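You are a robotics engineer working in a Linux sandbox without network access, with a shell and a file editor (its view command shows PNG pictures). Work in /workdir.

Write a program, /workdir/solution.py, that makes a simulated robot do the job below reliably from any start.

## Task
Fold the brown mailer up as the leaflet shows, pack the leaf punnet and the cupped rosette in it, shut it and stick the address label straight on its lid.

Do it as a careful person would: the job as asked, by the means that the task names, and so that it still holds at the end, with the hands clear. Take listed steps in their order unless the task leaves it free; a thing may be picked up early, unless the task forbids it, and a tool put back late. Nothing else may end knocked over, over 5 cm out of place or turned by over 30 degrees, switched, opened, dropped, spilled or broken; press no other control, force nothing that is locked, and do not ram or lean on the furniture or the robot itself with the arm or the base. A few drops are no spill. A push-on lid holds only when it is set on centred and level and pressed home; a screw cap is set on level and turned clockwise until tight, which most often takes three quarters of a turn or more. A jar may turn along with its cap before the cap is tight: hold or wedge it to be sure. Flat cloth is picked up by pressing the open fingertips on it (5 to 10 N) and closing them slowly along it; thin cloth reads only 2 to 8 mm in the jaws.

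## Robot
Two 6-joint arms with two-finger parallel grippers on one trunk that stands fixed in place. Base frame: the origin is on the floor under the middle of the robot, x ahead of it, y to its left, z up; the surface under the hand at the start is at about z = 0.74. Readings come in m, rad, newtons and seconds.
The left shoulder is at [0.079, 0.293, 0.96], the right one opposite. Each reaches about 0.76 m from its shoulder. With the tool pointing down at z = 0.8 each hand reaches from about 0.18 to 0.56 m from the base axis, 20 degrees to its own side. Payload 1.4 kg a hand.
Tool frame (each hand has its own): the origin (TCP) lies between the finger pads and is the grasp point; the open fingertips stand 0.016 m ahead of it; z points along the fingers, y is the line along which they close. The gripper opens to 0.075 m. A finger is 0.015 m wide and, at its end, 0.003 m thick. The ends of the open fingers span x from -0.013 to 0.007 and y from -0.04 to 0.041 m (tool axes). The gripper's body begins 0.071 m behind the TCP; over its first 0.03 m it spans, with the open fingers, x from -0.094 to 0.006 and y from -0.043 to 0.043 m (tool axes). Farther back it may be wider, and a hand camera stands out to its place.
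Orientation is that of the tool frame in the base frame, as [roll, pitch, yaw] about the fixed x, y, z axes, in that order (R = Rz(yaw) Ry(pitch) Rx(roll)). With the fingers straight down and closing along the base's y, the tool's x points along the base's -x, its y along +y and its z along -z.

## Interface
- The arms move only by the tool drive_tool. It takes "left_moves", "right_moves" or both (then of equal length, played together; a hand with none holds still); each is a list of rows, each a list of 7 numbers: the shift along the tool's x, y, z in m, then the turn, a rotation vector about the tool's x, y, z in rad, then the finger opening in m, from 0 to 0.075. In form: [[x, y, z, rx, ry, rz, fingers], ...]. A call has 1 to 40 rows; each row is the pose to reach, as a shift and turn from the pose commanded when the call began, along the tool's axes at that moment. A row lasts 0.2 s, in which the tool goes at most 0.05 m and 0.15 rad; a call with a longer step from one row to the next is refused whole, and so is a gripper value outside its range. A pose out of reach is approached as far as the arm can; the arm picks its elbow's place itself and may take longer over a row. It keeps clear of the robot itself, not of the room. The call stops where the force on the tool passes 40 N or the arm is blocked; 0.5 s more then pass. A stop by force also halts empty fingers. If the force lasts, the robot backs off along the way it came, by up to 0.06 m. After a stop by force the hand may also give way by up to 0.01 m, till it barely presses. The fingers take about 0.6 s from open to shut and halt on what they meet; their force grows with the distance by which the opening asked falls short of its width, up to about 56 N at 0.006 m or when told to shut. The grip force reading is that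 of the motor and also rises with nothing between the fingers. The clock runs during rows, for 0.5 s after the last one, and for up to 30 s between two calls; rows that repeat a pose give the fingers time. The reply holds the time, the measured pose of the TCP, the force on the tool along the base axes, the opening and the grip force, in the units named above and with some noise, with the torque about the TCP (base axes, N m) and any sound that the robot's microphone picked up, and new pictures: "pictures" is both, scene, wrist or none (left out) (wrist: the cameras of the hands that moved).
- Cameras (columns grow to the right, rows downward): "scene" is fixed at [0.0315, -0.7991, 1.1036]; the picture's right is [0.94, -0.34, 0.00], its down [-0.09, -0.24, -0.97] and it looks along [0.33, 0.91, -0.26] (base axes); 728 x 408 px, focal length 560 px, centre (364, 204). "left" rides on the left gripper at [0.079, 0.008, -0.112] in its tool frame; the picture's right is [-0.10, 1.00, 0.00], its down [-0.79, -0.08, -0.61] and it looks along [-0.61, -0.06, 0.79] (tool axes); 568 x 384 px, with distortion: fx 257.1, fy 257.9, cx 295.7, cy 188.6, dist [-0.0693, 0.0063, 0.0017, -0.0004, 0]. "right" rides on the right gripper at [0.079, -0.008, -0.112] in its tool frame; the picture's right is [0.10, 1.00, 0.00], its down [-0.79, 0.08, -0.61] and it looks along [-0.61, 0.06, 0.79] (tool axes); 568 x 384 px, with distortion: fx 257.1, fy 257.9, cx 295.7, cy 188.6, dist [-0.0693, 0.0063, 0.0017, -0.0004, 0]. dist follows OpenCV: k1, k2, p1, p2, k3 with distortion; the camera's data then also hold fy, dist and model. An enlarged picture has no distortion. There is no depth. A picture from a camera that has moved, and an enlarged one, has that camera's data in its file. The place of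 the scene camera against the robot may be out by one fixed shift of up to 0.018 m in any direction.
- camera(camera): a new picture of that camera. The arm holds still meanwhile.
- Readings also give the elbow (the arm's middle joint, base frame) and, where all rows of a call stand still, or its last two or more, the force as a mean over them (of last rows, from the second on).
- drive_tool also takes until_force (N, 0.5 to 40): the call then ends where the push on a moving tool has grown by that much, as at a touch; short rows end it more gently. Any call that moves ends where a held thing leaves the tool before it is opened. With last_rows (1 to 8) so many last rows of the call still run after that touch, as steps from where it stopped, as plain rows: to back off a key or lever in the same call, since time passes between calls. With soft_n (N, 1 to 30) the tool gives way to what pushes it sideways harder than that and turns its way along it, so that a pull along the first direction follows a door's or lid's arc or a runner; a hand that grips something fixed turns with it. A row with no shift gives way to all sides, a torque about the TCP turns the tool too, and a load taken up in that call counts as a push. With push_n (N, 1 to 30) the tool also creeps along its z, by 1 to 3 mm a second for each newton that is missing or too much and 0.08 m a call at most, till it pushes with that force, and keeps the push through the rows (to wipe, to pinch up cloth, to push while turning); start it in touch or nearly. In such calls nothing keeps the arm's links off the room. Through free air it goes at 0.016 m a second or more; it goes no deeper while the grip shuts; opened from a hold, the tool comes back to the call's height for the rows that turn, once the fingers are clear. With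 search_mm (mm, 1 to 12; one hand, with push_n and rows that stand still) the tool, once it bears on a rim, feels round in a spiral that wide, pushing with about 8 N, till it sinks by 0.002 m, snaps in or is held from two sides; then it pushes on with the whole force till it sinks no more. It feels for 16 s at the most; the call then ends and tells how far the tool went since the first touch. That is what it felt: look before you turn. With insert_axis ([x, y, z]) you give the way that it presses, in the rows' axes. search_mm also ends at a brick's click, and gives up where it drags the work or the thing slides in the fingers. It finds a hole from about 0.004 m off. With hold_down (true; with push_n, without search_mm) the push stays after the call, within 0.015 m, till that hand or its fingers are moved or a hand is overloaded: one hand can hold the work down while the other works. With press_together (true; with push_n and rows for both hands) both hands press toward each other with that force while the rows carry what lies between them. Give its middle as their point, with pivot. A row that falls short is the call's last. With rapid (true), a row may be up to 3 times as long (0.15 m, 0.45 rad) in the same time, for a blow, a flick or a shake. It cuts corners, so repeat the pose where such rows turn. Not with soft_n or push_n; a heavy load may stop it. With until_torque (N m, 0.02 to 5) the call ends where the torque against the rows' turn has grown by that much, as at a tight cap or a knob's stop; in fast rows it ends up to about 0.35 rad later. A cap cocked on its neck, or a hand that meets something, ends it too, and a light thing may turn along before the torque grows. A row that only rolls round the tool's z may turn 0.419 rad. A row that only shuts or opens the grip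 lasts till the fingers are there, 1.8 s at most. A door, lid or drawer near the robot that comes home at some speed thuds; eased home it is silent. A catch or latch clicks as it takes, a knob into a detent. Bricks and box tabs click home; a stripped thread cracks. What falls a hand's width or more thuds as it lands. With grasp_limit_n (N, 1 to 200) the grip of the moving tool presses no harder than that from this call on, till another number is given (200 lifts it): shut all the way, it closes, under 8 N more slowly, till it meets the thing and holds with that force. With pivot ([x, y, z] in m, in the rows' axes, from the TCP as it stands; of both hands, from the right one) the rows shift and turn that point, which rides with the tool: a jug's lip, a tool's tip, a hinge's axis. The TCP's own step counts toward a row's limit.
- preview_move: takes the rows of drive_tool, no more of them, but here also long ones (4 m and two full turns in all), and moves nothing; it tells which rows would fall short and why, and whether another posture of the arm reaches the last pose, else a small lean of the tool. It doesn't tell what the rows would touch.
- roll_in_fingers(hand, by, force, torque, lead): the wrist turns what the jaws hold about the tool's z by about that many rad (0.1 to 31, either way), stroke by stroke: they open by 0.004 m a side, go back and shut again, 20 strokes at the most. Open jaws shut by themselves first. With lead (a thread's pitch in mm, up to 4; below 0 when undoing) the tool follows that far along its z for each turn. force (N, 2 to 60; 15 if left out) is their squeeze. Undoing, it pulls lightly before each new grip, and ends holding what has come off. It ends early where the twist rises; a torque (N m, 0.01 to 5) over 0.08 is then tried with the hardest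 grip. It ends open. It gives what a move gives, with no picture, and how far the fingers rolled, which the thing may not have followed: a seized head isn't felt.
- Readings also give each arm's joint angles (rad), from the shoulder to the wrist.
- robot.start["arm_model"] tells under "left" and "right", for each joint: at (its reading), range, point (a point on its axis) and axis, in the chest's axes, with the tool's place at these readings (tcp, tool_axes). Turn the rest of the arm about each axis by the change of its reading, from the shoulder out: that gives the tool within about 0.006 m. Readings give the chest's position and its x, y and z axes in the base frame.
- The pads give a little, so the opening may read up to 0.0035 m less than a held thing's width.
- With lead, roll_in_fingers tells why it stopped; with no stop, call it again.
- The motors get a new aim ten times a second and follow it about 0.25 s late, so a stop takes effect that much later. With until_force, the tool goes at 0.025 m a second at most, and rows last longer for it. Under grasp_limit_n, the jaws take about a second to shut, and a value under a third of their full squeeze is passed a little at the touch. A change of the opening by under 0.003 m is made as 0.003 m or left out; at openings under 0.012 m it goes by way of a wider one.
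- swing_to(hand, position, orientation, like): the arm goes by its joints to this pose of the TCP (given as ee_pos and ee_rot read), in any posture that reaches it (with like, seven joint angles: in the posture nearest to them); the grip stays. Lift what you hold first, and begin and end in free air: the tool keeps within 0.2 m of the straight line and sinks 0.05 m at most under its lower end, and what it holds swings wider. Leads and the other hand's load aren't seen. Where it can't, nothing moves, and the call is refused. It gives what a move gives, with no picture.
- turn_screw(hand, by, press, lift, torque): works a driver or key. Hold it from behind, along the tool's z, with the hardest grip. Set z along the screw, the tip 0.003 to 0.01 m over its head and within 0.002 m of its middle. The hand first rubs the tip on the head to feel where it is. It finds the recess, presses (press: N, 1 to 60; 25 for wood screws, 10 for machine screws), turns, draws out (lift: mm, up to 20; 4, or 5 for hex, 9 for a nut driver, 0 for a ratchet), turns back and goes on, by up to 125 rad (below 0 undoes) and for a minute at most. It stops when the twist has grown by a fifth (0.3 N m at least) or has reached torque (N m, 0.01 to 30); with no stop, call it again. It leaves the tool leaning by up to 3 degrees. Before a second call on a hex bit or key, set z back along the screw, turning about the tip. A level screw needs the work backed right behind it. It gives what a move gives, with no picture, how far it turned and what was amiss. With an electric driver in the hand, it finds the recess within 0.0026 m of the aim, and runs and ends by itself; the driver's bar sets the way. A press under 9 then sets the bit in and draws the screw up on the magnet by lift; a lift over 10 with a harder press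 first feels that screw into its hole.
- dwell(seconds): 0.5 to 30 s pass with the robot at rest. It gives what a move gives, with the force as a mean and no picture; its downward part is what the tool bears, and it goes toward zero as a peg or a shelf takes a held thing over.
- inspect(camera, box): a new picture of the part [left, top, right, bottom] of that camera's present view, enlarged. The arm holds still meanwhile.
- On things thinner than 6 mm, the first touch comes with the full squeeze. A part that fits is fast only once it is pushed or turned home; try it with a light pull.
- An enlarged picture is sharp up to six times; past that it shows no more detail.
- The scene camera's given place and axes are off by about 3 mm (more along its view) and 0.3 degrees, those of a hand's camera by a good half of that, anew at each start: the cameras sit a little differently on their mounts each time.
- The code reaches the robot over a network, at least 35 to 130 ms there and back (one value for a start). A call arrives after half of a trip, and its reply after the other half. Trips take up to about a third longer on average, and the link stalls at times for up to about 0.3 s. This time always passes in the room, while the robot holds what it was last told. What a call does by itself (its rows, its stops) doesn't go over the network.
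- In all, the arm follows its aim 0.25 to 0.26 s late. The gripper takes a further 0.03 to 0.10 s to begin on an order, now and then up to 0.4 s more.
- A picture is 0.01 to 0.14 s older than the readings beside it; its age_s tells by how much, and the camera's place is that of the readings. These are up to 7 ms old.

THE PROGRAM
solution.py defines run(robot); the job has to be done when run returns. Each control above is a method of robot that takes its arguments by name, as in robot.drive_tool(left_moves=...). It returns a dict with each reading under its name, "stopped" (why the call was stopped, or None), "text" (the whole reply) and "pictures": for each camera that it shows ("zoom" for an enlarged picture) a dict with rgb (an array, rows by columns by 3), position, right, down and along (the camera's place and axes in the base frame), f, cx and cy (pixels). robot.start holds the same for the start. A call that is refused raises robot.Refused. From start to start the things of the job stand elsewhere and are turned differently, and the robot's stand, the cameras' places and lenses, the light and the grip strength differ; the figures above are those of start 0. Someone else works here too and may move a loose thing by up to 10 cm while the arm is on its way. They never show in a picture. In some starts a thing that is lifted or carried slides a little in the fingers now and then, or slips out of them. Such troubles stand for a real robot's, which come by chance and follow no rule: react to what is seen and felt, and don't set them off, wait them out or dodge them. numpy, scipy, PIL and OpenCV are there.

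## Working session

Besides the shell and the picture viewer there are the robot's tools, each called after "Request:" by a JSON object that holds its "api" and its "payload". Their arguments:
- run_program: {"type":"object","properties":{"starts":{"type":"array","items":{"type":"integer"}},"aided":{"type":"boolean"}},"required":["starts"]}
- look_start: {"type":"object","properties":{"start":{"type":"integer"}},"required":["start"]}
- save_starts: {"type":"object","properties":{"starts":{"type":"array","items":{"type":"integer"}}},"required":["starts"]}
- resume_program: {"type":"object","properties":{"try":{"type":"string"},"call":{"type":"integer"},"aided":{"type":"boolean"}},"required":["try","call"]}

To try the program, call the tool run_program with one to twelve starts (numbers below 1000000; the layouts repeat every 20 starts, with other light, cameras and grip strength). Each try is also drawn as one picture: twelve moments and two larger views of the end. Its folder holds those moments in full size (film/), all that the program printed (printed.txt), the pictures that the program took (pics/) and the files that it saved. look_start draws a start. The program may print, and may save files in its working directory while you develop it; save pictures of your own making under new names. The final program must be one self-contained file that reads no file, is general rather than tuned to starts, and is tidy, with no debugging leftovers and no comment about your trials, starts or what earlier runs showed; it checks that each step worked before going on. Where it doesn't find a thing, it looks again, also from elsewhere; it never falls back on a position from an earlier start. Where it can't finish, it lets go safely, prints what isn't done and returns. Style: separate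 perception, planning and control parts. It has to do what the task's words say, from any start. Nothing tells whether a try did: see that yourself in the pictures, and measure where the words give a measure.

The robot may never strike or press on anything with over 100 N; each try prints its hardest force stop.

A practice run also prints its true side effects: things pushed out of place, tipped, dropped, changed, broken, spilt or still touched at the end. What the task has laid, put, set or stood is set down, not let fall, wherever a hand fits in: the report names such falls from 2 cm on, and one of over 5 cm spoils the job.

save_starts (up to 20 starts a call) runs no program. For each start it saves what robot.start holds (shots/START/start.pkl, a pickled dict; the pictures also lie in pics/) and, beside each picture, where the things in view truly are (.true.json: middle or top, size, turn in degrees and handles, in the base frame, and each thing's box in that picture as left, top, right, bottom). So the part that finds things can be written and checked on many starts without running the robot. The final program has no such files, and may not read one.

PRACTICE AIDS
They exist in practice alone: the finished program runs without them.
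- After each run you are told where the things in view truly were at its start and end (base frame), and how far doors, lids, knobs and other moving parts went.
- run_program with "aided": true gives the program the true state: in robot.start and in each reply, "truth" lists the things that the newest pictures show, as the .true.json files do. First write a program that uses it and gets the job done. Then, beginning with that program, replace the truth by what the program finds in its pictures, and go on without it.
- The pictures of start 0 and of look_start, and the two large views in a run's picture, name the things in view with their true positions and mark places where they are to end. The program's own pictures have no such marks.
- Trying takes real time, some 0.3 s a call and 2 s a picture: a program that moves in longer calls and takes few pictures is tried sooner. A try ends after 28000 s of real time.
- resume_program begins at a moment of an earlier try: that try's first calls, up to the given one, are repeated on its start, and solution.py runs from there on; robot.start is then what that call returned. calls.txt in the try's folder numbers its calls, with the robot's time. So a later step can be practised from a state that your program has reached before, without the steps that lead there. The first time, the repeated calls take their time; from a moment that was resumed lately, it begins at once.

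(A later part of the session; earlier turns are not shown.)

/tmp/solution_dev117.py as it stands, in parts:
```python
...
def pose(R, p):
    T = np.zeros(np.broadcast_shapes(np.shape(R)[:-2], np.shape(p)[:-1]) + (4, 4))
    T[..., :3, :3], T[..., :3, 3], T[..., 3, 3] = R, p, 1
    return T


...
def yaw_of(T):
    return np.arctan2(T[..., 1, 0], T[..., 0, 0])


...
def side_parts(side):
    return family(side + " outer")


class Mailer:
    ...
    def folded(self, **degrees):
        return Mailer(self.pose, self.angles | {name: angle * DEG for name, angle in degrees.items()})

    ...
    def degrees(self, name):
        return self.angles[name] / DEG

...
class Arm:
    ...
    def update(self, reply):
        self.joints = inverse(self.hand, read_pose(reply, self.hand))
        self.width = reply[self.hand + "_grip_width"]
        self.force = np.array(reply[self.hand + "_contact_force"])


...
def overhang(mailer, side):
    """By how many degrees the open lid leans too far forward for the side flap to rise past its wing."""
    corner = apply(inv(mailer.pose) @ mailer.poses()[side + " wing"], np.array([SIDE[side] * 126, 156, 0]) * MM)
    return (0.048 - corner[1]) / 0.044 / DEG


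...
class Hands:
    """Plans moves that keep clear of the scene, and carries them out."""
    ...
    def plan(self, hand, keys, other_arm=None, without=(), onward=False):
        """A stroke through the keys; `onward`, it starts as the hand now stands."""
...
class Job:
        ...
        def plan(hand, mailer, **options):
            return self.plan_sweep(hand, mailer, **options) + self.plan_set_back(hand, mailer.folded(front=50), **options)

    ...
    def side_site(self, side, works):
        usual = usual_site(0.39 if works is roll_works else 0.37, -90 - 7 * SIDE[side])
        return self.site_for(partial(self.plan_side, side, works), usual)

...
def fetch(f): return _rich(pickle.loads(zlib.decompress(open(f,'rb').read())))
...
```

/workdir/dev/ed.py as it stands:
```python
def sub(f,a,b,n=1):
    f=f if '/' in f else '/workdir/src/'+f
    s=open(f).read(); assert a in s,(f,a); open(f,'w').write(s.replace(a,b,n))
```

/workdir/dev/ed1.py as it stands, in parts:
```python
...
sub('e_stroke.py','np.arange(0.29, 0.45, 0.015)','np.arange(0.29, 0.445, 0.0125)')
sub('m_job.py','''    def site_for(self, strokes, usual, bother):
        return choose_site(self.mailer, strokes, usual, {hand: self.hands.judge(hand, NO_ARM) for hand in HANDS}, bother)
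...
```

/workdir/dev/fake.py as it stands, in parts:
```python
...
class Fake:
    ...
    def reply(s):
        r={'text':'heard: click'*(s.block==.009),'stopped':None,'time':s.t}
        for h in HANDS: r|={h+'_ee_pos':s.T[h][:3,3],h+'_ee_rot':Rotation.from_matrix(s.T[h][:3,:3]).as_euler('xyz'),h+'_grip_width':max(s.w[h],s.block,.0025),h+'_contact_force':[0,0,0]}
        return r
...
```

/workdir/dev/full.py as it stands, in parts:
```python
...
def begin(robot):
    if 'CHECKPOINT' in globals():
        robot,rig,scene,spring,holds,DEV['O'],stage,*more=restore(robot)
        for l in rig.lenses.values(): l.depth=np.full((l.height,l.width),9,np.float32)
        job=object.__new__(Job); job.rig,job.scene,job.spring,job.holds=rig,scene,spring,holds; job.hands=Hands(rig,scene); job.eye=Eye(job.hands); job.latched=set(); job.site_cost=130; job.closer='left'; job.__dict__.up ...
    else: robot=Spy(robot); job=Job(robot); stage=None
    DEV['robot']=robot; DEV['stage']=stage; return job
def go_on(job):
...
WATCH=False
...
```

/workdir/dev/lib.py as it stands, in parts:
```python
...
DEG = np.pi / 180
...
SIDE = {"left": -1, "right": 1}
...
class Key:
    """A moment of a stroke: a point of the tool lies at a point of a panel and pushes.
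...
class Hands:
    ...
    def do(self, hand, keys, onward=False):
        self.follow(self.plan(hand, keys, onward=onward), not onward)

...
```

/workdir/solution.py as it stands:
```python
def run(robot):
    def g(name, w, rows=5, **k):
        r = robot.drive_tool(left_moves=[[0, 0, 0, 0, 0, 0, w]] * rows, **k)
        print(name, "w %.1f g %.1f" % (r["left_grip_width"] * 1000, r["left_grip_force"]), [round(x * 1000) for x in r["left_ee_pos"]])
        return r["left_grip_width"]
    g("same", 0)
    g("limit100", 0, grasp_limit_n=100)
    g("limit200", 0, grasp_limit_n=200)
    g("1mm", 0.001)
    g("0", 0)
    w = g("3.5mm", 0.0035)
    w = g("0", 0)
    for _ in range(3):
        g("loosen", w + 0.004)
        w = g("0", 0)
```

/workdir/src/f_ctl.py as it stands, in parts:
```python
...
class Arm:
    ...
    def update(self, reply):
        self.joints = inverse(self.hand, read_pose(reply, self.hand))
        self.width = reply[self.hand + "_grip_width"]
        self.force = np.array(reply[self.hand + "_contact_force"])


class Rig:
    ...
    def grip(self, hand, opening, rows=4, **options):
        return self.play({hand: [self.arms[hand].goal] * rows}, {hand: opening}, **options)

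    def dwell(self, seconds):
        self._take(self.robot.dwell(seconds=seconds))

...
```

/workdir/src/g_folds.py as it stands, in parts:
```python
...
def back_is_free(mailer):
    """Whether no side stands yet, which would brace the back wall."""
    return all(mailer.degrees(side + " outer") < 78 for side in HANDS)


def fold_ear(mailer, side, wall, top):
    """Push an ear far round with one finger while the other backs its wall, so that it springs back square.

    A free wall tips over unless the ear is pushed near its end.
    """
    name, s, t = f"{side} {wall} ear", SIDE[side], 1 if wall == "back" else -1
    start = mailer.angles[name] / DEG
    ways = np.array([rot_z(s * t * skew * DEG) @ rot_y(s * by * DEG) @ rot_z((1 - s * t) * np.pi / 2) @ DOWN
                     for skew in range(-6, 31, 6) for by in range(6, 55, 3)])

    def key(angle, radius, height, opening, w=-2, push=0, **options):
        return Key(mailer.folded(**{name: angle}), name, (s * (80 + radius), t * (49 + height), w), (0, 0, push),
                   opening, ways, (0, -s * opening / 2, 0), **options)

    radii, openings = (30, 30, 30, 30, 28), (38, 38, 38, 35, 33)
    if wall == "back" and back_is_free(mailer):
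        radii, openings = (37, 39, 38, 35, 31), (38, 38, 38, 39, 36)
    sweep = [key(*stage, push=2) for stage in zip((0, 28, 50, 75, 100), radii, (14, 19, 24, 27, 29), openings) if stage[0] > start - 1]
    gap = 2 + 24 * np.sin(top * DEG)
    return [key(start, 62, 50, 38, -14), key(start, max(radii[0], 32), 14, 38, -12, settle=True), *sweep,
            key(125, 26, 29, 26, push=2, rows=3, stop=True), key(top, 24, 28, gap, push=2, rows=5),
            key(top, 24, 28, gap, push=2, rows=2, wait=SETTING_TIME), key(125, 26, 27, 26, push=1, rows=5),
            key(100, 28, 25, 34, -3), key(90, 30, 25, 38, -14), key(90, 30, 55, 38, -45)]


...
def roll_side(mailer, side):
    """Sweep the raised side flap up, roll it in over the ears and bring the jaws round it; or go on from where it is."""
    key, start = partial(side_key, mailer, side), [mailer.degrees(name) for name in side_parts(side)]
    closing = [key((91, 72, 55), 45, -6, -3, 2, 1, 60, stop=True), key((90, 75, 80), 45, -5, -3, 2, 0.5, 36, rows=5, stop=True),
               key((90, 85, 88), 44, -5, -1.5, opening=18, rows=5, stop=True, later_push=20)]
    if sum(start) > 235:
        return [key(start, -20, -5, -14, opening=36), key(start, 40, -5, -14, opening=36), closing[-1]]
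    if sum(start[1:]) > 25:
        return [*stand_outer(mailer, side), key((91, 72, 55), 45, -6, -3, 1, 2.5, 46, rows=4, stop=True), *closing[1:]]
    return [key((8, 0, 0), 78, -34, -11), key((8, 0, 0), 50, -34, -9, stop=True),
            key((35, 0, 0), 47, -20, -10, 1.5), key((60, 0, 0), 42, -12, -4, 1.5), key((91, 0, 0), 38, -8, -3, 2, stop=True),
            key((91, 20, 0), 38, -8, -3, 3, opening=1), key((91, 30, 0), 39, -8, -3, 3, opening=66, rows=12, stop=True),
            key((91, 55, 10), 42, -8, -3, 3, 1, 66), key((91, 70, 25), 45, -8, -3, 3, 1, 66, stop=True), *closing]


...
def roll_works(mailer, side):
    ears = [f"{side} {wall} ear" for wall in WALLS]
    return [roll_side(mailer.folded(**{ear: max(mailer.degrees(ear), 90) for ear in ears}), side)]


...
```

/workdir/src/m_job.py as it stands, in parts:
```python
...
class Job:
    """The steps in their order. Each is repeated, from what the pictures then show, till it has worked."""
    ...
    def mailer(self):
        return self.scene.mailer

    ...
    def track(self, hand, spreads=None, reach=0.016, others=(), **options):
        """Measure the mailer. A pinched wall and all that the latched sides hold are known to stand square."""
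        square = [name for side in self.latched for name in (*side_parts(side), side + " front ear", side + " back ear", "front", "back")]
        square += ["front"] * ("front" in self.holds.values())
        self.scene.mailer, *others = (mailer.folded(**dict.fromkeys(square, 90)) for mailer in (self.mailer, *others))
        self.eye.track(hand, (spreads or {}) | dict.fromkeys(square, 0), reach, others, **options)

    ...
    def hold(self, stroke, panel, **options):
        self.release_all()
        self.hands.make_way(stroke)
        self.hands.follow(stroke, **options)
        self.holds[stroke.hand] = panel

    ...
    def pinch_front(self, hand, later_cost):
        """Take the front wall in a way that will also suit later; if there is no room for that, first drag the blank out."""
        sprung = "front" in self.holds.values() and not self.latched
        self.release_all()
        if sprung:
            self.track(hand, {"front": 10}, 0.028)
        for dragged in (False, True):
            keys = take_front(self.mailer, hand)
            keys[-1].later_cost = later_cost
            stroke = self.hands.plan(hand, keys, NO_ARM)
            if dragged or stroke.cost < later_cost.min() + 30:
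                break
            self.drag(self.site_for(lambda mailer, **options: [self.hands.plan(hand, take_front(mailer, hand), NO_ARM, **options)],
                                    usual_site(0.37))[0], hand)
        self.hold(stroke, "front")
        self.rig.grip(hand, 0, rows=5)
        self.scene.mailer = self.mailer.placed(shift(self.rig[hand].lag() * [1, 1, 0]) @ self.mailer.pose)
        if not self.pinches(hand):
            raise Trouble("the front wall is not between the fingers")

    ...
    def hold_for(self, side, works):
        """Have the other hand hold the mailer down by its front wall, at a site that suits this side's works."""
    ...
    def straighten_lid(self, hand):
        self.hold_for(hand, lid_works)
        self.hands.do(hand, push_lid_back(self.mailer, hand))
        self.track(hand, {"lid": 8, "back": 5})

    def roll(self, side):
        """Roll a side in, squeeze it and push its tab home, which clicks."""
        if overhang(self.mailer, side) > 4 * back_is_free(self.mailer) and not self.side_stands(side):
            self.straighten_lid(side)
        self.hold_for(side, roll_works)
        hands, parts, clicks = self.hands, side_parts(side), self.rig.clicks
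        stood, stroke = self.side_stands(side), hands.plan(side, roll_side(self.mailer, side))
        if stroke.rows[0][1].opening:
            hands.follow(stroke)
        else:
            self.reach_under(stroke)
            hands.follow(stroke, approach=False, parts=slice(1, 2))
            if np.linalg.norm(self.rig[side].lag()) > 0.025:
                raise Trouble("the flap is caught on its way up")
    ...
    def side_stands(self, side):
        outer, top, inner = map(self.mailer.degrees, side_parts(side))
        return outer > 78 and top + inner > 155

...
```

```bash
cd /workdir && cat src/i_lid.py; cat dev/sm.sh dev/w.sh; ls runs | tail -20
```

```text
# ======================================================================
# Planning: the lid
# ======================================================================

LID_TILT, LID_SHUT = 60, 85


def overhang(mailer, side):
    """By how many degrees the open lid leans too far forward for the side flap to rise past its wing."""
    corner = apply(inv(mailer.pose) @ mailer.poses()[side + " wing"], np.array([SIDE[side] * 126, 156, 0]) * MM)
    return (0.048 - corner[1]) / 0.044 / DEG


def push_lid_back(mailer, side):
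    """Push the open lid back by its inner face, so that it does not overhang the box. A free back wall gives way first."""
    crease, spring, share, force = ("back", 4, 0.42, 0.6) if back_is_free(mailer) else ("lid", 12, 1.5, 2.5)
    start = mailer.degrees(crease)
    rest = start - share * max(overhang(mailer, side), 0)

    def key(angle, v, w, push=0, **options):
        return Key(mailer.folded(**{crease: angle}), "lid", (35 * SIDE[side], v, w), (0, 0, -push), **options)

    return [key(start, 200, 35), key(start, 192, 6), key(rest - spring, 192, 2, force, rows=8),
            key(rest - spring, 192, 2, force, rows=2, wait=4), key(rest, 192, 8, rows=4), key(rest, 200, 35)]


def lid_works(mailer, side):
    return [push_lid_back(mailer, side)]


def take_lid(mailer, side, tilting):
    """Pinch the upper corner of the lid, to steady it for the far wing; then perhaps tilt it for the other hand, and leave it."""
    s, start = SIDE[side], mailer.degrees("lid")
    end = LID_TILT if tilting else start

    def key(angle, u=48, v=197, down=0, opening=0, **options):
        folded = mailer.folded(lid=angle)
        ways = grasp_ways(folded, "lid", (-s * 0.56, -0.83, 0), 18)
        return Key(folded, "lid", (s * u, v, 0), -down * folded.poses()["lid"][2, :3], opening,
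                   ways[s * ways[:, 0, 0] > 0], **({"rigid": True} | options))

    return [key(start, 90, 266, opening=34, rigid=False), key(start, opening=34, rows=8, settle=True),
            key(start, rows=4), key(start, down=9, rows=4, stop=True), key((start + end) / 2), key(end),
            key(end, 82, 247, opening=27)]


def fold_wing(mailer, side, top):
    """Push a wing far round with one finger, the other backing the lid."""
    name, s = side + " wing", SIDE[side]
    start = mailer.angles[name] / DEG
    ways = np.array([rot_z(s * skew * DEG) @ rot_y(s * by * DEG) @ rot_z((1 - s) * np.pi / 2) @ DOWN
                     for skew in range(-6, 31, 6) for by in range(40, 71, 5)])

    def key(angle, radius, height, opening, w=-2, push=0, **options):
        return Key(mailer.folded(**{name: angle}), name, (s * (72.2 + radius), 111.6 + height, w), (0, 0, push),
                   opening, ways, (0, -s * opening / 2, 0), **options)

    sweep = [key(22, 44, 43, 46, push=3.5, rows=5), key(44, 45, 44, 46, push=3, rows=5, stop=True),
             key(64, 45, 46, 46, push=2.5, rows=4, stop=True), key(84, 41, 50, 44, push=2.5, rows=4), key(102, 35, 54, 39, push=2)]
    sweep = [step for step in sweep if step.mailer.angles[name] > start * DEG]
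    gap = 2 + 28 * np.sin(top * DEG)
    return [key(start, 75, 55, 46, -16), key(start, 43, 42, 46, -12, settle=True), *sweep,
            key(125, 30, 55, 29, push=2, rows=3, stop=True), key(top, 28, 55, gap, push=2, rows=5),
            key(top, 28, 55, gap, push=2, rows=2, wait=SETTING_TIME), key(125, 30, 55, 29, push=1, rows=5),
            key(100, 32, 55, 38, -3), key(90, 34, 55, 42, -14), key(90, 34, 65, 42, -65)]


def jaws_along_v(side, tilt):
    """Orientations whose jaws close in the mailer's v-w plane, the far finger higher by the tilt."""
    return rot_x(tilt) @ rot_y(SIDE[side] * np.arange(20, 39, 6) * DEG) @ rot_z((1 + SIDE[side]) * np.pi / 2) @ DOWN


def lower_lid(mailer, side):
    """Take the tilted lid over and push it on till its flap lies on the front wall."""
    s, start, flat = SIDE[side], mailer.angles["lid"] / DEG, jaws_along_v(side, 0)

    def key(angle, u, v, w, down=0, **options):
        folded = mailer.folded(lid=angle)
        return Key(folded, "lid", (s * u, v, w), -down * folded.poses()["lid"][2, :3], **options)

    return [key(start, 35, 180, -40), key(start, 22, 173, -9, settle=True), key(start + 2, 20, 173, -1.5, 2, rows=3, stop=True),
            key(74, 20, 173, -1.5, 3, stop=True),
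            key(87, 20, 173, -1.5, 4, ways=flat), key(87, 20, 173, -1.5, 4, ways=flat, rows=2, wait=4)]


def astride_tuck(mailer, side, lid, tuck, down=0, push=0, over_lid=0, over_tuck=0, **options):
    """One finger lies on or over the lid, and the other on or over its flap."""
    s, folded = SIDE[side], mailer.folded(lid=lid, tuck=tuck)
    poses = folded.placed(np.eye(4)).poses()
    points = {"lid": np.array([20 * s, 173, -1.5 - over_lid]), "tuck": np.array([20 * s, 245 if push else 241, -1.5 - over_tuck])}
    across = apply(poses["lid"], points["lid"] * MM) - apply(poses["tuck"], points["tuck"] * MM)
    opening = np.linalg.norm(across) / MM
    panel, finger = ("tuck", s) if push else ("lid", -s)
    return Key(folded, panel, points[panel], push * (Z - 0.3 * Y) - down * poses[panel][2, :3], opening,
               jaws_along_v(side, np.arctan2(across[2], across[1])), (0, finger * opening / 2, 0), **options)


def bend_tuck(mailer, side):
    """With one finger holding the lid down, the other bends the flap down round the front wall."""
    key = partial(astride_tuck, mailer, side)
    raised = key(87, 0, 4, over_tuck=12, rows=10, stop=True)
    shut = Key(raised.mailer, "lid", raised.point / MM, raised.push, 1, jaws_along_v(side, -12 * DEG), rows=4)
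    return [shut, raised, key(87, 0, 20, rows=4, stop=True), key(87, 12, 26, rows=4), key(87, 34, 24, rows=6, stop=True),
            key(87, 10, 3, over_tuck=8, rows=6), key(65, 15, over_lid=10, over_tuck=5), key(50, 15, over_lid=25, over_tuck=15)]


def back_box(mailer, side):
    """Set a finger behind the back wall, in line with the other hand's. Its mate stands on the table, which makes a firm stop."""
    s = SIDE[side]
    ways = rot_z(s * np.arange(15, 36, 5) * DEG) @ rot_y(s * np.pi / 4) @ rot_z(np.pi / 2) @ DOWN

    def key(u, v, w, push=0, **options):
        return Key(mailer, "base", (s * u, v, w), (0, 0, -push), 75, ways, (0, s * 37.5, 0), **options)

    return [key(0, 85, 100), key(-20, 62, 62, settle=True), key(-20, 56, 54, rows=3), key(-20, 56, 54, 14, rows=4, stop=True)]


def tuck_in(mailer, side):
    """Push the end of the bent flap toward the lid's hinge, and dip into the box before it like a shoehorn."""
    s, start = SIDE[side], (mailer.degrees("lid"), mailer.degrees("tuck"))

    def key(lid, tuck, tilt, push=0, dip=0, clear=0, **options):
        folded = mailer.folded(lid=lid, tuck=tuck)
        force = push * rot_x(-dip * DEG)[:, 1] @ folded.placed(np.eye(4)).poses()["tuck"][:3, :3]
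        return Key(folded, "tuck", (20 * s, 265, -1.5), force, 0, jaws_along_v(side, tilt * DEG),
                   (0, -s * (4.5 + clear), -14), **options)

    sweep = [key(60, 32, -8, 6, 20, rows=5, stop=True), key(55, 55, -6, 6.5, 17, rows=5, insist=True),
             key(46, 80, 0, 3.5, 14, rows=5, stop=True), key(39, 102, 10, 2.6, 12, rows=5, stop=True)]
    return [key(*start, -8, clear=30), key(*start, -8, clear=6, settle=True), key(*start, -8, 1.5, 20, rows=3),
            *(step for step in sweep if step.mailer.degrees("tuck") > start[1] + 5),
            key(36, 121, 16, 2.1, 10, rows=6, insist=True), key(53, 122, 18)]


def press_lid(mailer, side, force):
    """Press the lid down, at first only till its flap is well inside the box."""
    start = mailer.degrees("lid")

    def key(lid, w, push=0, **options):
        folded = mailer.folded(lid=lid, tuck=max(170 - lid, 90))
        down = -push * folded.poses()["lid"][2, :3]
        return Key(folded, "lid", (32 * SIDE[side], 182, w), (down + push * Z) / 2, **options)

    half = [key(64, -1.5, 3.5, rows=7, stop=True)] * int(start < 64)
    return [key(start, -28), key(start, -6), *half, key(max(start, 80), -1.5, 4, rows=6), key(90, -1.5, force / 2, rows=4, stop=True),
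            key(90, -1.5, force, rows=4, wait=SETTING_TIME), key(90, -2, rows=4), key(90, -40)]


def run_up(mailer):
    """The start of a knock on the back wall, aimed so as to turn the box toward its usual heading, and where it meets the wall."""
    u = np.clip(yaw_of(mailer.pose) / DEG + 90, -6, 6)
    return [Key(mailer, "back", (u, 125, -60)), Key(mailer, "back", (u, 80, -70), stop=True), Key(mailer, "back", (u, 80, -4), rigid=True)]
#!/bin/bash
# sm.sh run from-pattern [maxlines]
sed -n "/$2/,\$p" /workdir/runs/$1/dev.txt | grep -v '^     #' | grep -vE 'spring|left the tool|^  site|stroke on .* cost [0-9]\.[0-9] $|^$' | sed 's/ t=[0-9]*$//; s/^  //; s/ track / /; s/out of reach, approached as far as the arm can: row [0-9]*//' | sed -E "s/ (r|l)(fe|be|i|t)[+-]([0-9]|1[0-5])\b//g; s/ BAD//; s/stopped in row.*passed its limit/FORCE/; s/\(the readings.*//" | cut -c1-${4:-150} | head -${3:-40}
#!/bin/bash
# w.sh run from-pattern [lines] [cols]: with the WATCH lines
sed -n "/$2/,\$p" /workdir/runs/$1/dev.txt | grep -vE 'spring|^  site|^$|left the tool' | sed -E 's/ t=[0-9]*$//; s/^ +//; s/ track / /; s/out of reach, approached as far as the arm can: row [0-9]*//; s/ (F|B)=(89|90|91)//g; s/ [rl][fb]e[=?](9[0-9]|8[5-9])//g; s/ BAD//; s/stopped in row.*passed its limit/FORCE/; s/\(the readings.*//; s/ (r|l)(fe|be|i|t)[+-]([0-9]|1[0-5])\b//g' | cut -c1-${4:-150} | head -${3:-40}
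114_start36
114_start37
114_start38
114_start39
115_start34
116_start34
117_start40
117_start41
117_start42
117_start45
117_start46
117_start48
117_start49
117_start50
117_start51
117_start52
117_start56
117_start58
118_start58
119_start58
```

```bash
cd /workdir/dev && ./w.sh 117_start40 '#2[0-9][0-9] roll' 70 200
```

```text
#269 roll left
#272 left stroke on left inner cost 5.5 
#278 -180,-25,-40 / -203,-34,-9 lag -1,-0,0 w0 F=79 B=84 lo=6 lt=3 li=3 ro=3 rbe=-12 (384 -44 17 -80.6) tilt u3 v13 
#282 -196,1,-6 / -191,-8,-3 lag 7,-1,6 w0 F=93 B?84 lo=91 lt=9 li=8 rbe=-12 (380 -56 1 -81.4) 
#284 -188,2,-6 / -192,-8,-3 lag 1,8,6 w65 F=93 B=87 lo=91 lt=20 li=10 ro=3 rbe=-12 (386 -62 4 -85.4) tilt u3 v-0 
#286 -198,9,-4 / -198,-8,-3 lag 1,7,6 w66 F=93 B=79 lo=90 lt=69 li=23 rbe?-14 (382 -62 1 -83.0) 
#288 -197,10,-3 / -198,-6,-3 lag 8,7,27 w61 F=93 B=79 lo=90 lt=69 li=23 rbe?-14 (382 -62 0 -82.6) 
#290 -199,4,-2 / -198,-5,-3 lag -1,1,-1 w36 B=79 lt=63 rbe=-12 (382 -62 -0 -82.6) 
#292 -197,4,-1 / -197,-5,-2 lag 3,1,3 w18 B=79 lt=63 li=106 rbe=-12 (382 -62 -0 -82.6) 
flat w8.6 moved 0.5 calls 1
flat w8.6 moved -1.8 calls 1
flat w8.6 moved -0.7 calls 1
#315 left stroke on base cost 0.5 
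#317 -75,-4,69 / -80,-10,65 lag 5,-3,4 w0 F=92 B=79 lo=52 lt=38 li=80 rbe=-12 (382 -59 -0 -80.7) 
#319 -79,-14,102 / -80,-25,100 lag 1,2,2 w0 F=92 B=79 lo=52 lt=35 li=72 rbe=-12 (382 -59 0 -80.7) 
#328 l3 s=0.51 F=92 B=79 lo?52 lt=35 li=72 rbe=-12 (382 -59 0 -80.7) | -0.5 0.7 -1.0 0.4° F-3  
#328 roll left
#328 left stroke on left inner cost 2.4 
#331 -135,-5,-3 / -131,-8,-2 lag -1,3,5 w55 F=92 B=79 lo=91 lt=35 li=72 rbe?-13 (382 -59 0 -80.7) 
#333 -132,-5,-1 / -131,-8,-2 lag 1,3,2 w46 F=92 B=79 lt=37 li=79 lfe=102 rbe?-13 (382 -59 0 -80.7) 
#335 -202,-8,-4 / -198,-6,-3 lag -0,-3,-1 w46 F=92 B=79 lt=43 rbe=-12 (382 -59 0 -80.8) 
#337 -202,-7,-2 / -198,-5,-3 lag -5,-3,-3 w36 B=79 lt=53 li=110 rbe=-12 (382 -59 0 -80.8) 
#339 -201,-3,0 / -197,-5,-2 lag 2,1,0 w18 B=79 lt=55 li=114 rbe=-12 (382 -59 0 -80.8) 
flat w8.2 moved -0.7 calls 1
flat w8.2 moved -0.1 calls 1
flat w8.2 moved -0.3 calls 1
#362 left stroke on base cost 0.3 
#364 -77,-10,68 / -80,-10,65 lag 3,-1,4 w0 F=92 B=79 lo=50 lt=38 li=81 rbe=-12 (381 -58 0 -80.6) 
#366 -79,-22,100 / -80,-25,100 lag 1,2,1 w0 F=92 B=79 lo=50 lt=35 li=72 rbe=-12 (382 -58 0 -80.6) 
#377 l4 s=0.51 F=92 B=79 lo?50 lt=35 li=72 rbe=-12 (382 -58 0 -80.6) | -1.2 1.0 -1.5 0.6°   
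#377 roll left
#377 left stroke on left inner cost 2.4 
#380 -136,-4,-3 / -131,-8,-2 lag -1,3,6 w55 F=92 B=79 lo=90 lt=35 li=72 rbe?-13 (381 -58 0 -80.6) 
#382 -132,-5,-2 / -131,-8,-2 lag 1,3,2 w46 F=92 B=79 lt=37 li=80 rbe?-13 (382 -58 0 -80.7) 
#384 -201,-7,-3 / -198,-6,-3 lag 0,-1,1 w46 F=92 B=79 lt=40 rbe=-12 (382 -58 -0 -80.6) 
#386 -202,-6,-2 / -198,-5,-3 lag -3,-2,-2 w38 F=92 B=79 lt=51 li=109 rbe=-12 (382 -58 0 -80.6) 
#388 -201,-5,1 / -197,-5,-2 lag 2,0,1 w18 B=79 lt=54 li=115 rbe=-12 (382 -58 0 -80.6) 
flat w8.2 moved 0.0 calls 1
flat w8.2 moved 0.1 calls 1
flat w8.2 moved -0.3 calls 1
#411 left stroke on base cost 0.3 
#413 -79,-11,68 / -80,-10,65 lag 2,-1,4 w0 F=92 B=79 lo=50 lt=38 li=81 rbe=-12 (382 -57 0 -80.3) 
#415 -79,-26,101 / -80,-25,100 lag 2,-1,2 w0 F=92 B=79 lo=50 lt=35 li=73 rbe=-12 (382 -58 0 -80.3) 
#426 l4 s=0.51 F=92 B=79 lo?50 lt=35 li=73 rbe=-12 (382 -58 0 -80.3) | -1.6 1.0 -1.5 0.4°   
#426 roll left
#426 left stroke on left inner cost 2.3 
#429 -136,-4,-3 / -131,-8,-2 lag -0,3,6 w54 F=92 B=79 lo=90 lt=35 li=73 rbe?-13 (382 -58 0 -80.3) 
#431 -131,-5,-2 / -131,-8,-2 lag 2,3,1 w46 F=92 B=79 lt=38 li=79 rbe?-13 (382 -58 0 -80.7) 
#433 -202,-8,-3 / -198,-6,-3 lag 0,-3,-1 w46 F=92 B=79 lt=42 rbe=-12 (382 -58 0 -80.7) 
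#435 -201,-7,-3 / -198,-5,-3 lag -7,-3,-2 w35 B=79 lt=53 li=114 rbe=-12 (382 -58 0 -80.7) 
#437 -201,-5,1 / -197,-5,-2 lag 1,0,1 w18 B=79 lt=55 li=115 rbe=-12 (382 -58 0 -80.7) 
flat w8.2 moved 0.1 calls 1
flat w8.2 moved 0.5 calls 1
flat w8.2 moved -0.1 calls 1
#460 left stroke on base cost 0.3 
#462 -78,-10,68 / -80,-10,65 lag 2,-1,4 w0 F=92 B=80 lo=50 lt=38 li=81 rbe=-12 (381 -57 0 -80.6) 
#464 -77,-22,101 / -80,-25,100 lag 2,2,3 w0 F=92 B=80 lo=51 lt=35 li=73 rbe=-12 (381 -57 0 -80.6) 
#475 l4 s=0.51 F=92 B=80 lo?50 lt=35 li=73 rbe=-12 (382 -57 0 -80.6) | -1.4 1.0 -1.5 0.5°   
#475 roll left
#475 left stroke on left inner cost 2.4 
#478 -135,-5,-3 / -131,-8,-2 lag -0,3,5 w54 F=92 B=80 lo=90 lt=35 li=73 rfe?-3 rbe?-13 (381 -58 0 -80.6) 
#480 -131,-5,-2 / -131,-8,-2 lag 1,3,2 w46 F=92 B=80 lt=38 li=79 rfe?-3 rbe?-13 (382 -58 0 -80.6) 
#482 -203,-9,-3 / -198,-6,-3 lag -0,-3,-1 w46 F=92 B=80 lt=42 rfe?-3 rbe=-12 (382 -58 0 -80.6) 
#484 -202,-8,-2 / -198,-5,-3 lag -6,-3,-3 w36 B=80 lt=53 li=112 rfe?-3 rbe=-12 (382 -58 0 -80.6) 
#486 -201,-5,0 / -197,-5,-2 lag 2,0,1 w18 B=80 lt=55 li=115 rfe?-3 rbe=-12 (382 -58 0 -80.7) 
flat w8.2 moved 0.0 calls 1
flat w8.2 moved 0.5 calls 1
flat w8.2 moved -0.4 calls 1
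#509 left stroke on base cost 0.4 
#511 -76,-11,68 / -80,-10,65 lag 4,-2,4 w0 F=92 B=80 lo=44 lt=39 rfe?-3 rbe=-12 (381 -57 0 -80.5) 
```

```bash
cd /workdir/dev && python3 - <<'E'
from ed import sub
sub('f_ctl.py','''        self.width = reply[self.hand + "_grip_width"]
        self.force = np.array(reply[self.hand + "_contact_force"])
''','''        self.width, self.squeeze = reply[self.hand + "_grip_width"], reply[self.hand + "_grip_force"]
''')
sub('f_ctl.py','''    def dwell(self, seconds):''','''    def pinch(self, hand):
        """Shut the jaws hard. They keep to the width that they first met, so on a thing that gives they are told anew."""
        self.grip(hand, 0, rows=5)
        for _ in range(3):
            if self.arms[hand].squeeze < 30:
                self.grip(hand, 0.0035, rows=3)
                self.grip(hand, 0, rows=5)

    def dwell(self, seconds):''')
sub('m_job.py','''        self.hold(stroke, "front")
        self.rig.grip(hand, 0, rows=5)
''','''        self.hold(stroke, "front")
        self.rig.pinch(hand)
''')
sub('g_folds.py','''def fold_ear(mailer''','''def nudge_back(mailer, side):
    """Stand a sagging back wall up again, as the shoulder of its ear keeps the side's ridge from going down."""
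    s, start = SIDE[side], mailer.degrees("back")

    def key(angle, u, v, w, push=0, **options):
        return Key(mailer.folded(back=angle), "back", (s * u, v, w), (0, 0, push), **options)

    return [key(start, 95, 165, -30), key(start, 66, 132, -10, settle=True), key(97, 66, 132, -3, 2, rows=6),
            key(97, 66, 132, -3, 2, rows=2, wait=4), key(88, 66, 132, -10, rows=5), key(88, 95, 165, -30)]


def fold_ear(mailer''')
E
grep -n "\.force\b" ../src/*.py full.py fake.py | grep -v "force()" ; grep -n "grip_width\|contact_force" fake.py; cat q31.py | head -30; cat build.py; grep -n "def restore" -A22 *.py | head -60
```

```text
15:        for h in HANDS: r|={h+'_ee_pos':s.T[h][:3,3],h+'_ee_rot':Rotation.from_matrix(s.T[h][:3,:3]).as_euler('xyz'),h+'_grip_width':max(s.w[h],s.block,.0025),h+'_contact_force':[0,0,0]}
import sys
exec(open('/workdir/dev/fake.py').read().split("if __name__")[0])
import glob
def setup(n):
    job=begin(Fake(n)); T=truth_of(n); sc=job.scene; sc.unexplored=set()
    sc.places=places(n,T)
    for f in sorted(glob.glob(f'/workdir/runs/1*_start{n}/ck_00[5-9]?.pkz')+glob.glob(f'/workdir/runs/1*_start{n+20}/ck_00[5-9]?.pkz'))[::-1]:
        P=fetch(f)[1][1].places
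        if len(P)==5: sc.places=P; break
    sq=dict.fromkeys(["front","back",*[p for s in HANDS for p in (*side_parts(s), s+" front ear", s+" back ear")]],90)
    sc.mailer=Mailer(usual_site(.39)).folded(**sq)
    return job
def show(job,site):
    box=job.mailer.placed(level_pose(site[0]/1000,site[1]/1000,.7415,site[2]*DEG))
    S=job.plan_finish(job.label_grip()[1],box)
    extra=job.hands.plan("left",lower_lid(box.folded(lid=60,**{s+" wing":92 for s in HANDS}),"left")+bend_tuck(box.folded(lid=60,**{s+" wing":92 for s in HANDS}),"left"),NO_ARM)
    print(site,round(job.cost_of(S),1),[f'{s.hand[0]}:{s.corners[-1][1].panel}:{s.cost:.0f}' for s in S],'bend',round(extra.cost))
if __name__=='__main__':
    for n,sites in((7,[(415,-80,-100),(428,-80,-90),(403,-80,-90),(403,-100,-90)]),(4,[(365,0,-85),(390,-20,-80),(378,-40,-90)]),(3,[(378,-40,-95),(378,-40,-100)])):
        job=setup(n); print(n)
        for s in sites: show(job,s)
import sys,glob,base64
src=''.join(open(f).read() for f in sorted(glob.glob('/workdir/src/*.py')))+open('/workdir/dev/spy.py').read()
open('/workdir/dev/lib.py','w').write(src)
for a in sys.argv[1:]:
    src+=('\nCHECKPOINT=globals().get("CHECKPOINT",[])+[%r]\n'%base64.b64encode(open(a,'rb').read()) if a.endswith('.pkz') else open(a).read())
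if sys.argv[1:]: open('/workdir/solution.py','w').write(src); compile(src,'s','exec')
lib.py:3165:def restore(robot):
lib.py-3166-    calls,o=min((_rich(pickle.loads(zlib.decompress(base64.b64decode(c)))) for c in CHECKPOINT),key=lambda c:sum(np.abs(c[1][0][h].joints-inverse(h,read_pose(robot.start,h))).sum() for h in HANDS))
lib.py-3167-    robot=Spy(robot,calls); rig=o[0]; rig.robot=robot; rig.reply=robot.start
lib.py-3168-    for a in rig.arms.values():
lib.py-3169-        for k,v in dict(push=np.zeros(3),habits=np.zeros(13),habit_slopes=np.zeros((6,13)),lessons=[]).items(): a.__dict__.setdefault(k,v)
lib.py-3170-    return (robot,)+tuple(o)
lib.py-3171-
lib.py-3172-SHORT={'front wall':'F','back wall':'B','lid':'L','tuck flap':'T'}
lib.py-3173-LONG={'front wall':'front','back wall':'back','lid':'lid','tuck flap':'tuck'}
lib.py-3174-CENTRE={'base':(0,0),'front':(0,-80.2),'back':(0,80.7),'lid':(0,159),'tuck':(0,234.4)}
lib.py-3175-for _s in('left','right'):
lib.py-3176-    for _n,_k,_l,_c in(('outer wall','o','outer',(115,0)),('wall top','t','top',(149.7,0)),('inner wall','i','inner',(184,0)),('front ear','fe','front ear',(101.5,-79)),('back ear','be','back ear',(101.5,79)),('lid wing','w','wing',(95.2,159))):
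lib.py-3177-        SHORT[_s+' '+_n]=_s[0]+_k; LONG[_s+' '+_n]=_s+' '+_l; CENTRE[_s+' '+_l]=(_c[0]*SIDE[_s],_c[1])
lib.py-3178-def true_mailer(T,M):
lib.py-3179-    M=M.folded(**{LONG[n]:t['now'] for n,t in T.items() if n in LONG}); seen={LONG[n]:t for n,t in T.items() if n in LONG}
lib.py-3180-    if 'brown mailer' in T: seen['base']=T['brown mailer']
lib.py-3181-    hidden=[n for n in PANELS if n not in seen and n!='base' and any(c in seen for c in family(n))]; P0=flat=pose(rot_z(yaw_of(M.pose)),[*M.pose[:2,3],.7415])
lib.py-3182-    def make(x): return Mailer(P0@twist(x[:6]),M.angles|{n:M.angles[n]+a for n,a in zip(hidden,x[6:])})
lib.py-3183-    def res(x):
lib.py-3184-        Q=make(x).poses(); r=[x*[.01,.01,.05,.003,.003,.001,*[.001]*len(hidden)]]
lib.py-3185-        for n,t in seen.items():
lib.py-3186-            r.append(apply(Q[n],np.r_[CENTRE[n],0]*MM)-t['centre'])
lib.py-3187-            if 'axis' in t: a=Q[n][:3,:3]@PANELS[n].axis; r.append(0.1*(a*np.sign(a@t['axis'])-t['axis']))
--
lib_old.py:871:def restore(robot):
lib_old.py-872-    calls,o=_rich(pickle.loads(zlib.decompress(base64.b64decode(CHECKPOINT))))
lib_old.py-873-    robot=Spy(robot,calls); rig=o[0]; rig.robot=robot; rig.reply=robot.start
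lib_old.py-874-    for a in rig.arms.values(): a.__dict__.setdefault('push',np.zeros(3))
lib_old.py-875-    return (robot,)+tuple(o)
--
spy.py:34:def restore(robot):
spy.py-35-    calls,o=min((_rich(pickle.loads(zlib.decompress(base64.b64decode(c)))) for c in CHECKPOINT),key=lambda c:sum(np.abs(c[1][0][h].joints-inverse(h,read_pose(robot.start,h))).sum() for h in HANDS))
spy.py-36-    robot=Spy(robot,calls); rig=o[0]; rig.robot=robot; rig.reply=robot.start
spy.py-37-    for a in rig.arms.values():
spy.py-38-        for k,v in dict(push=np.zeros(3),habits=np.zeros(13),habit_slopes=np.zeros((6,13)),lessons=[]).items(): a.__dict__.setdefault(k,v)
spy.py-39-    return (robot,)+tuple(o)
spy.py-40-
spy.py-41-SHORT={'front wall':'F','back wall':'B','lid':'L','tuck flap':'T'}
spy.py-42-LONG={'front wall':'front','back wall':'back','lid':'lid','tuck flap':'tuck'}
spy.py-43-CENTRE={'base':(0,0),'front':(0,-80.2),'back':(0,80.7),'lid':(0,159),'tuck':(0,234.4)}
spy.py-44-for _s in('left','right'):
spy.py-45-    for _n,_k,_l,_c in(('outer wall','o','outer',(115,0)),('wall top','t','top',(149.7,0)),('inner wall','i','inner',(184,0)),('front ear','fe','front ear',(101.5,-79)),('back ear','be','back ear',(101.5,79)),('lid wing','w','wing',(95.2,159))):
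spy.py-46-        SHORT[_s+' '+_n]=_s[0]+_k; LONG[_s+' '+_n]=_s+' '+_l; CENTRE[_s+' '+_l]=(_c[0]*SIDE[_s],_c[1])
spy.py-47-def true_mailer(T,M):
spy.py-48-    M=M.folded(**{LONG[n]:t['now'] for n,t in T.items() if n in LONG}); seen={LONG[n]:t for n,t in T.items() if n in LONG}
spy.py-49-    if 'brown mailer' in T: seen['base']=T['brown mailer']
spy.py-50-    hidden=[n for n in PANELS if n not in seen and n!='base' and any(c in seen for c in family(n))]; P0=flat=pose(rot_z(yaw_of(M.pose)),[*M.pose[:2,3],.7415])
spy.py-51-    def make(x): return Mailer(P0@twist(x[:6]),M.angles|{n:M.angles[n]+a for n,a in zip(hidden,x[6:])})
spy.py-52-    def res(x):
spy.py-53-        Q=make(x).poses(); r=[x*[.01,.01,.05,.003,.003,.001,*[.001]*len(hidden)]]
spy.py-54-        for n,t in seen.items():
spy.py-55-            r.append(apply(Q[n],np.r_[CENTRE[n],0]*MM)-t['centre'])
spy.py-56-            if 'axis' in t: a=Q[n][:3,:3]@PANELS[n].axis; r.append(0.1*(a*np.sign(a@t['axis'])-t['axis']))
```

```bash
cd /workdir/dev && sed -i "s/h+'_contact_force':\[0,0,0\]/h+'_contact_force':[0,0,0],h+'_grip_force':50/" fake.py && python3 build.py && cat > q35.py <<'E'
exec(open('/workdir/dev/fake.py').read().split("if __name__")[0])
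import glob
def jobof(f):
    c,(rig,scene,spring,holds,O,stage,more)=fetch(f)
    job=object.__new__(Job); job.rig,job.scene,job.spring,job.holds=rig,scene,spring,holds; job.hands=Hands(rig,scene); job.__dict__.update(more); return job
if __name__=='__main__':
  for d in sorted(glob.glob('/workdir/runs/117_*')):
    L=[l for l in open(d+'/dev.txt') if re.match(r'#\d+ roll',l)]
    # first roll of the first side: take the first track line after it
    c,_,side=L[0].split()[:3]
    nxt=[l for l in open(d+'/dev.txt') if re.match(r'#\d+ ',l) and int(l.split()[0][1:])>int(c[1:])][0]
    job=jobof(d+'/ck_%04d.pkz'%int(nxt.split()[0][1:]))
    M=job.mailer.folded(back=80,**dict(zip(side_parts(side),(52,35,72))))
    out=[]
    for u,v in((66,132),(60,120),(55,104),(72,145),(76,170),(30,170)):
        s=SIDE[side]
        def key(angle,u,v,w,push=0,**o): return Key(M.folded(back=angle),"back",(s*u,v,w),(0,0,push),**o)
        K=[key(80,u+30,v+33,-30),key(80,u,v,-10),key(97,u,v,-3,2),key(88,u,v,-10),key(88,u+30,v+33,-30)]
        S=job.hands.plan(side,K); out.append('%.0f'%S.cost)
    print(d[-7:],side,'(%.0f %.0f %.0f)'%(*M.pose[:2,3]*1000,yaw_of(M.pose)/DEG),out)
E
python3 q35.py
```

```text
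start40 left (383 -58 -80) ['1', '1', '1', '1', '1', '1']
start41 left (393 -79 -81) ['1', '1', '2', '1', '1', '1']
start42 left (391 -34 -87) ['1', '2', '2', '1', '1', '1']
start45 left (392 -50 -86) ['2', '2', '2', '2', '1', '2']
start46 left (442 -43 -110) ['96', '111', '212', '65', '12', '94']
start48 left (387 -29 -91) ['3', '3', '3', '3', '1', '4']
start49 left (398 -45 -80) ['1', '1', '1', '1', '1', '1']
start50 left (414 -8 -70) ['1', '1', '1', '1', '1', '1']
start51 right (390 180 -71) ['171', '64', '81', '64', '17', '108']
start52 left (410 -55 -111) ['97', '111', '107', '68', '19', '135']
start56 left (398 -65 -70) ['1', '1', '1', '1', '1', '1']Traceback (most recent call last):
  File "/workdir/dev/q35.py", line 10, in <module>
    c,_,side=L[0].split()[:3]
             ~^^^
IndexError: list index out of range
```

```bash
cd /workdir/dev && python3 - <<'E'
from ed import sub
sub('g_folds.py','''    return [key(start, 95, 165, -30), key(start, 66, 132, -10, settle=True), key(97, 66, 132, -3, 2, rows=6),
            key(97, 66, 132, -3, 2, rows=2, wait=4), key(88, 66, 132, -10, rows=5), key(88, 95, 165, -30)]
''','''    return [key(start, 100, 175, -30), key(start, 68, 142, -10, settle=True), key(97, 68, 142, -3, 2, rows=6),
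            key(97, 68, 142, -3, 2, rows=2, wait=4), key(88, 68, 142, -10, rows=5), key(88, 100, 175, -30)]
''')
sub('g_folds.py','''def nudge_back(mailer, side):''','''def is_curled(mailer, side):
    """Whether a side flap has been rolled in before."""
    return sum(map(mailer.degrees, side_parts(side)[1:])) > 25


def needs_nudge(mailer, side):
    return is_curled(mailer, side) and back_is_free(mailer)


def nudge_back(mailer, side):''')
sub('g_folds.py','''    if sum(start[1:]) > 25:''','''    if is_curled(mailer, side):''')
sub('g_folds.py','''    return [roll_side(mailer.folded(**{ear: max(mailer.degrees(ear), 90) for ear in ears}), side)]
''','''    mailer = mailer.folded(**{ear: max(mailer.degrees(ear), 90) for ear in ears})
    return [nudge_back(mailer, side)] * needs_nudge(mailer, side) + [roll_side(mailer, side)]
''')
sub('m_job.py','''        if overhang(self.mailer, side) > 4 * back_is_free(self.mailer) and not self.side_stands(side):
            self.straighten_lid(side)
        self.hold_for(side, roll_works)
''','''        nudging = needs_nudge(self.mailer, side)
        if overhang(self.mailer, side) > 4 * back_is_free(self.mailer) and not (nudging or self.side_stands(side)):
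            self.straighten_lid(side)
        self.hold_for(side, roll_works)
        if nudging:
            self.hands.do(side, nudge_back(self.mailer, side))
            self.track(side, {"back": 4, "lid": 4})
''')
E
grep -n "def degrees" -A3 ../src/*.py
cat > r2.py <<'E'
USE_TRUTH=False; WATCH=1
class Enough(Exception): pass
def run(robot):
    job=begin(robot)
    def stop(s,*a): raise Enough()
    Job.set_ear=stop
    go_on(job)
E
python3 build.py full.py r2.py ../runs/117_start40/ck_0328.pkz; grep -n "roll" ../runs/117_start48/dev.txt | head
```

```text
../src/b_box.py:81:    def degrees(self, name):
../src/b_box.py-82-        return self.angles[name] / DEG
../src/b_box.py-83-
../src/b_box.py-84-    def toward(self, other, t):
85:#257 roll left t=685
108:#341 roll left t=880
122:#386 roll left t=990
136:#433 roll left t=1092
150:#478 roll left t=1194
164:#523 roll left t=1297
```

Request:
{"api": "resume_program", "payload": {"try": "117_start40", "call": 328, "aided": true}}

```text
start 40: the program ran to its end; ended at 833 s after 3 calls; force stops 0; side effects: none; picture: runs/120_start40/film.png
truly, at the start (base frame, m): brown mailer middle [0.26, -0.028, 0.741], turned -127.0 degrees; leaf punnet middle [0.474, 0.295, 0.76], turned 32.0 degrees; brown mailer inside top [0.263, -0.03, 0.743], turned -127.0 degrees; cupped rosette middle [0.421, 0.38, 0.763], turned 32.0 degrees; address label middle [0.339, -0.344, 0.815], turned -90.0 degrees; brown mailer back wall middle [0.324, -0.077, 0.741], turned to -0.0 degrees (shut 90.0, open 0.0); brown mailer left front ear middle [0.258, 0.101, 0.741], turned to -0.0 degrees (shut 90.0, open 0.0); brown mailer left wall top middle [0.35, 0.092, 0.741], turned to -0.0 degrees (shut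 90.0, open 0.0); brown mailer left inner wall middle [0.371, 0.119, 0.741], turned to -0.0 degrees (shut 90.0, open 0.0); brown mailer left outer wall middle [0.329, 0.064, 0.741], turned to -0.0 degrees (shut 90.0, open 0.0); brown mailer right back ear middle [0.262, -0.156, 0.741], turned to 0.0 degrees (shut 90.0, open 0.0); brown mailer right outer wall middle [0.19, -0.12, 0.741], turned to -0.0 degrees (shut 90.0, open 0.0); brown mailer front wall middle [0.196, 0.02, 0.741], turned to 0.0 degrees (shut 90.0, open 0.0); brown mailer left back ear middle [0.384, 0.005, 0.741], turned to 0.0 degrees (shut 90.0, open 0.0); brown mailer lid middle [0.387, -0.124, 0.741], turned to -0.0 degrees (shut 90.0, open 0.0); brown mailer right wall top middle [0.169, -0.147, 0.741], turned to -0.0 degrees (shut 90.0, open 0.0)
truly, at the end (base frame, m): brown mailer middle [0.405, -0.052, 0.741], turned -73.0 degrees; leaf punnet middle [0.474, 0.295, 0.76], turned 32.0 degrees; brown mailer inside top [0.408, -0.051, 0.743], turned -73.0 degrees; cupped rosette middle [0.421, 0.38, 0.763], turned 32.0 degrees; address label middle [0.339, -0.344, 0.815], turned -90.0 degrees; brown mailer left lid wing middle [0.44, 0.058, 0.85], turned to 1.3 degrees (shut 90.0, open 0.0); brown mailer left inner wall middle [0.377, 0.038, 0.809], turned to 71.3 degrees (shut 90.0, open 0.0); brown mailer right front ear middle [0.37, -0.169, 0.765], turned to -1.4 degrees (shut 90.0, open 0.0); brown mailer left wall top middle [0.368, 0.065, 0.794], turned to 35.3 degrees (shut 90.0, open 0.0); brown mailer tuck flap middle [0.479, -0.029, 0.925], turned to 1.2 degrees (shut 90.0, open 0.0); brown mailer lid middle [0.468, -0.033, 0.851], turned to 0.5 degrees (shut 90.0, open 0.0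); brown mailer left back ear middle [0.413, 0.032, 0.775], turned to 94.9 degrees (shut 90.0, open 0.0); brown mailer front wall middle [0.34, -0.072, 0.766], turned to 52.1 degrees (shut 90.0, open 0.0); brown mailer left front ear middle [0.333, 0.009, 0.778], turned to 89.9 degrees (shut 90.0, open 0.0); brown mailer left outer wall middle [0.374, 0.046, 0.766], turned to 51.1 degrees (shut 90.0, open 0.0); brown mailer right lid wing middle [0.496, -0.123, 0.85], turned to 0.2 degrees (shut 90.0, open 0.0)
truly, parts that move: brown mailer back wall turns from 90 (shut) to 0 (open) degrees: -0 at the start, -0 to 148.6 on the way, 79 at the end; brown mailer left front ear turns from 90 (shut) to 0 (open) degrees: -0 at the start, -1.7 to 161.1 on the way, 89.9 at the end; brown mailer left wall top turns from 90 (shut) to 0 (open) degrees: -0 at the start, -0 to 68.8 on the way, 35.3 at the end; brown mailer left inner wall turns from 90 (shut) to 0 (open) degrees: -0 at the start, -0 to 119.5 on the way, 71.3 at the end; brown mailer left outer wall turns from 90 (shut) to 0 (open) degrees: -0 at the start, -0 to 90.6 on the way, 51.1 at the end; brown mailer right back ear turns from 90 (shut) to 0 (open) degrees: 0 at the start, -29.1 to 0.2 on the way, -12.4 at the end; brown mailer right outer wall turns from 90 (shut) to 0 (open) degrees: -0 at the start, -0.2 to 4.6 on the way, 0.1 at the end; brown mailer front wall turns from 90 (shut) to 0 (open) degrees: 0 at the start, 0 to 103.6 on the way, 52.1 at the end
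FAILED in folding the sides TypeError("can't multiply sequence by non-int of type 'numpy.bool'")
```

```bash
cd /workdir/dev && python3 - <<'E'
from ed import sub
sub('g_folds.py','''[nudge_back(mailer, side)] * needs_nudge(mailer, side)''','''[nudge_back(mailer, side)] * int(needs_nudge(mailer, side))''')
E
python3 build.py && cat > q36.py <<'E'
exec(open('/workdir/dev/q35.py').read().split("if __name__=='__main__':\n  for d")[0])
job=jobof('/workdir/runs/117_start40/ck_0328.pkz')
print([round(job.hands.plan('left',k).cost,1) for k in roll_works(job.mailer,'left')], job.side_site('left',roll_works)[1])
E
python3 q36.py && python3 build.py full.py r2.py ../runs/117_start40/ck_0328.pkz && grep -n "def nudge_back" -A12 ../solution.py | head -20
```

```text
[np.float64(1.1), np.float64(2.4)] 3.4771554701441016
1804:def nudge_back(mailer, side):
1805-    """Stand a sagging back wall up again, as the shoulder of its ear keeps the side's ridge from going down."""
1806-    s, start = SIDE[side], mailer.degrees("back")
1807-
1808-    def key(angle, u, v, w, push=0, **options):
1809-        return Key(mailer.folded(back=angle), "back", (s * u, v, w), (0, 0, push), **options)
1810-
1811-    return [key(start, 100, 175, -30), key(start, 68, 142, -10, settle=True), key(97, 68, 142, -3, 2, rows=6),
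1812-            key(97, 68, 142, -3, 2, rows=2, wait=4), key(88, 68, 142, -10, rows=5), key(88, 100, 175, -30)]
1813-
1814-
1815-def fold_ear(mailer, side, wall, top):
1816-    """Push an ear far round with one finger while the other backs its wall, so that it springs back square.
```

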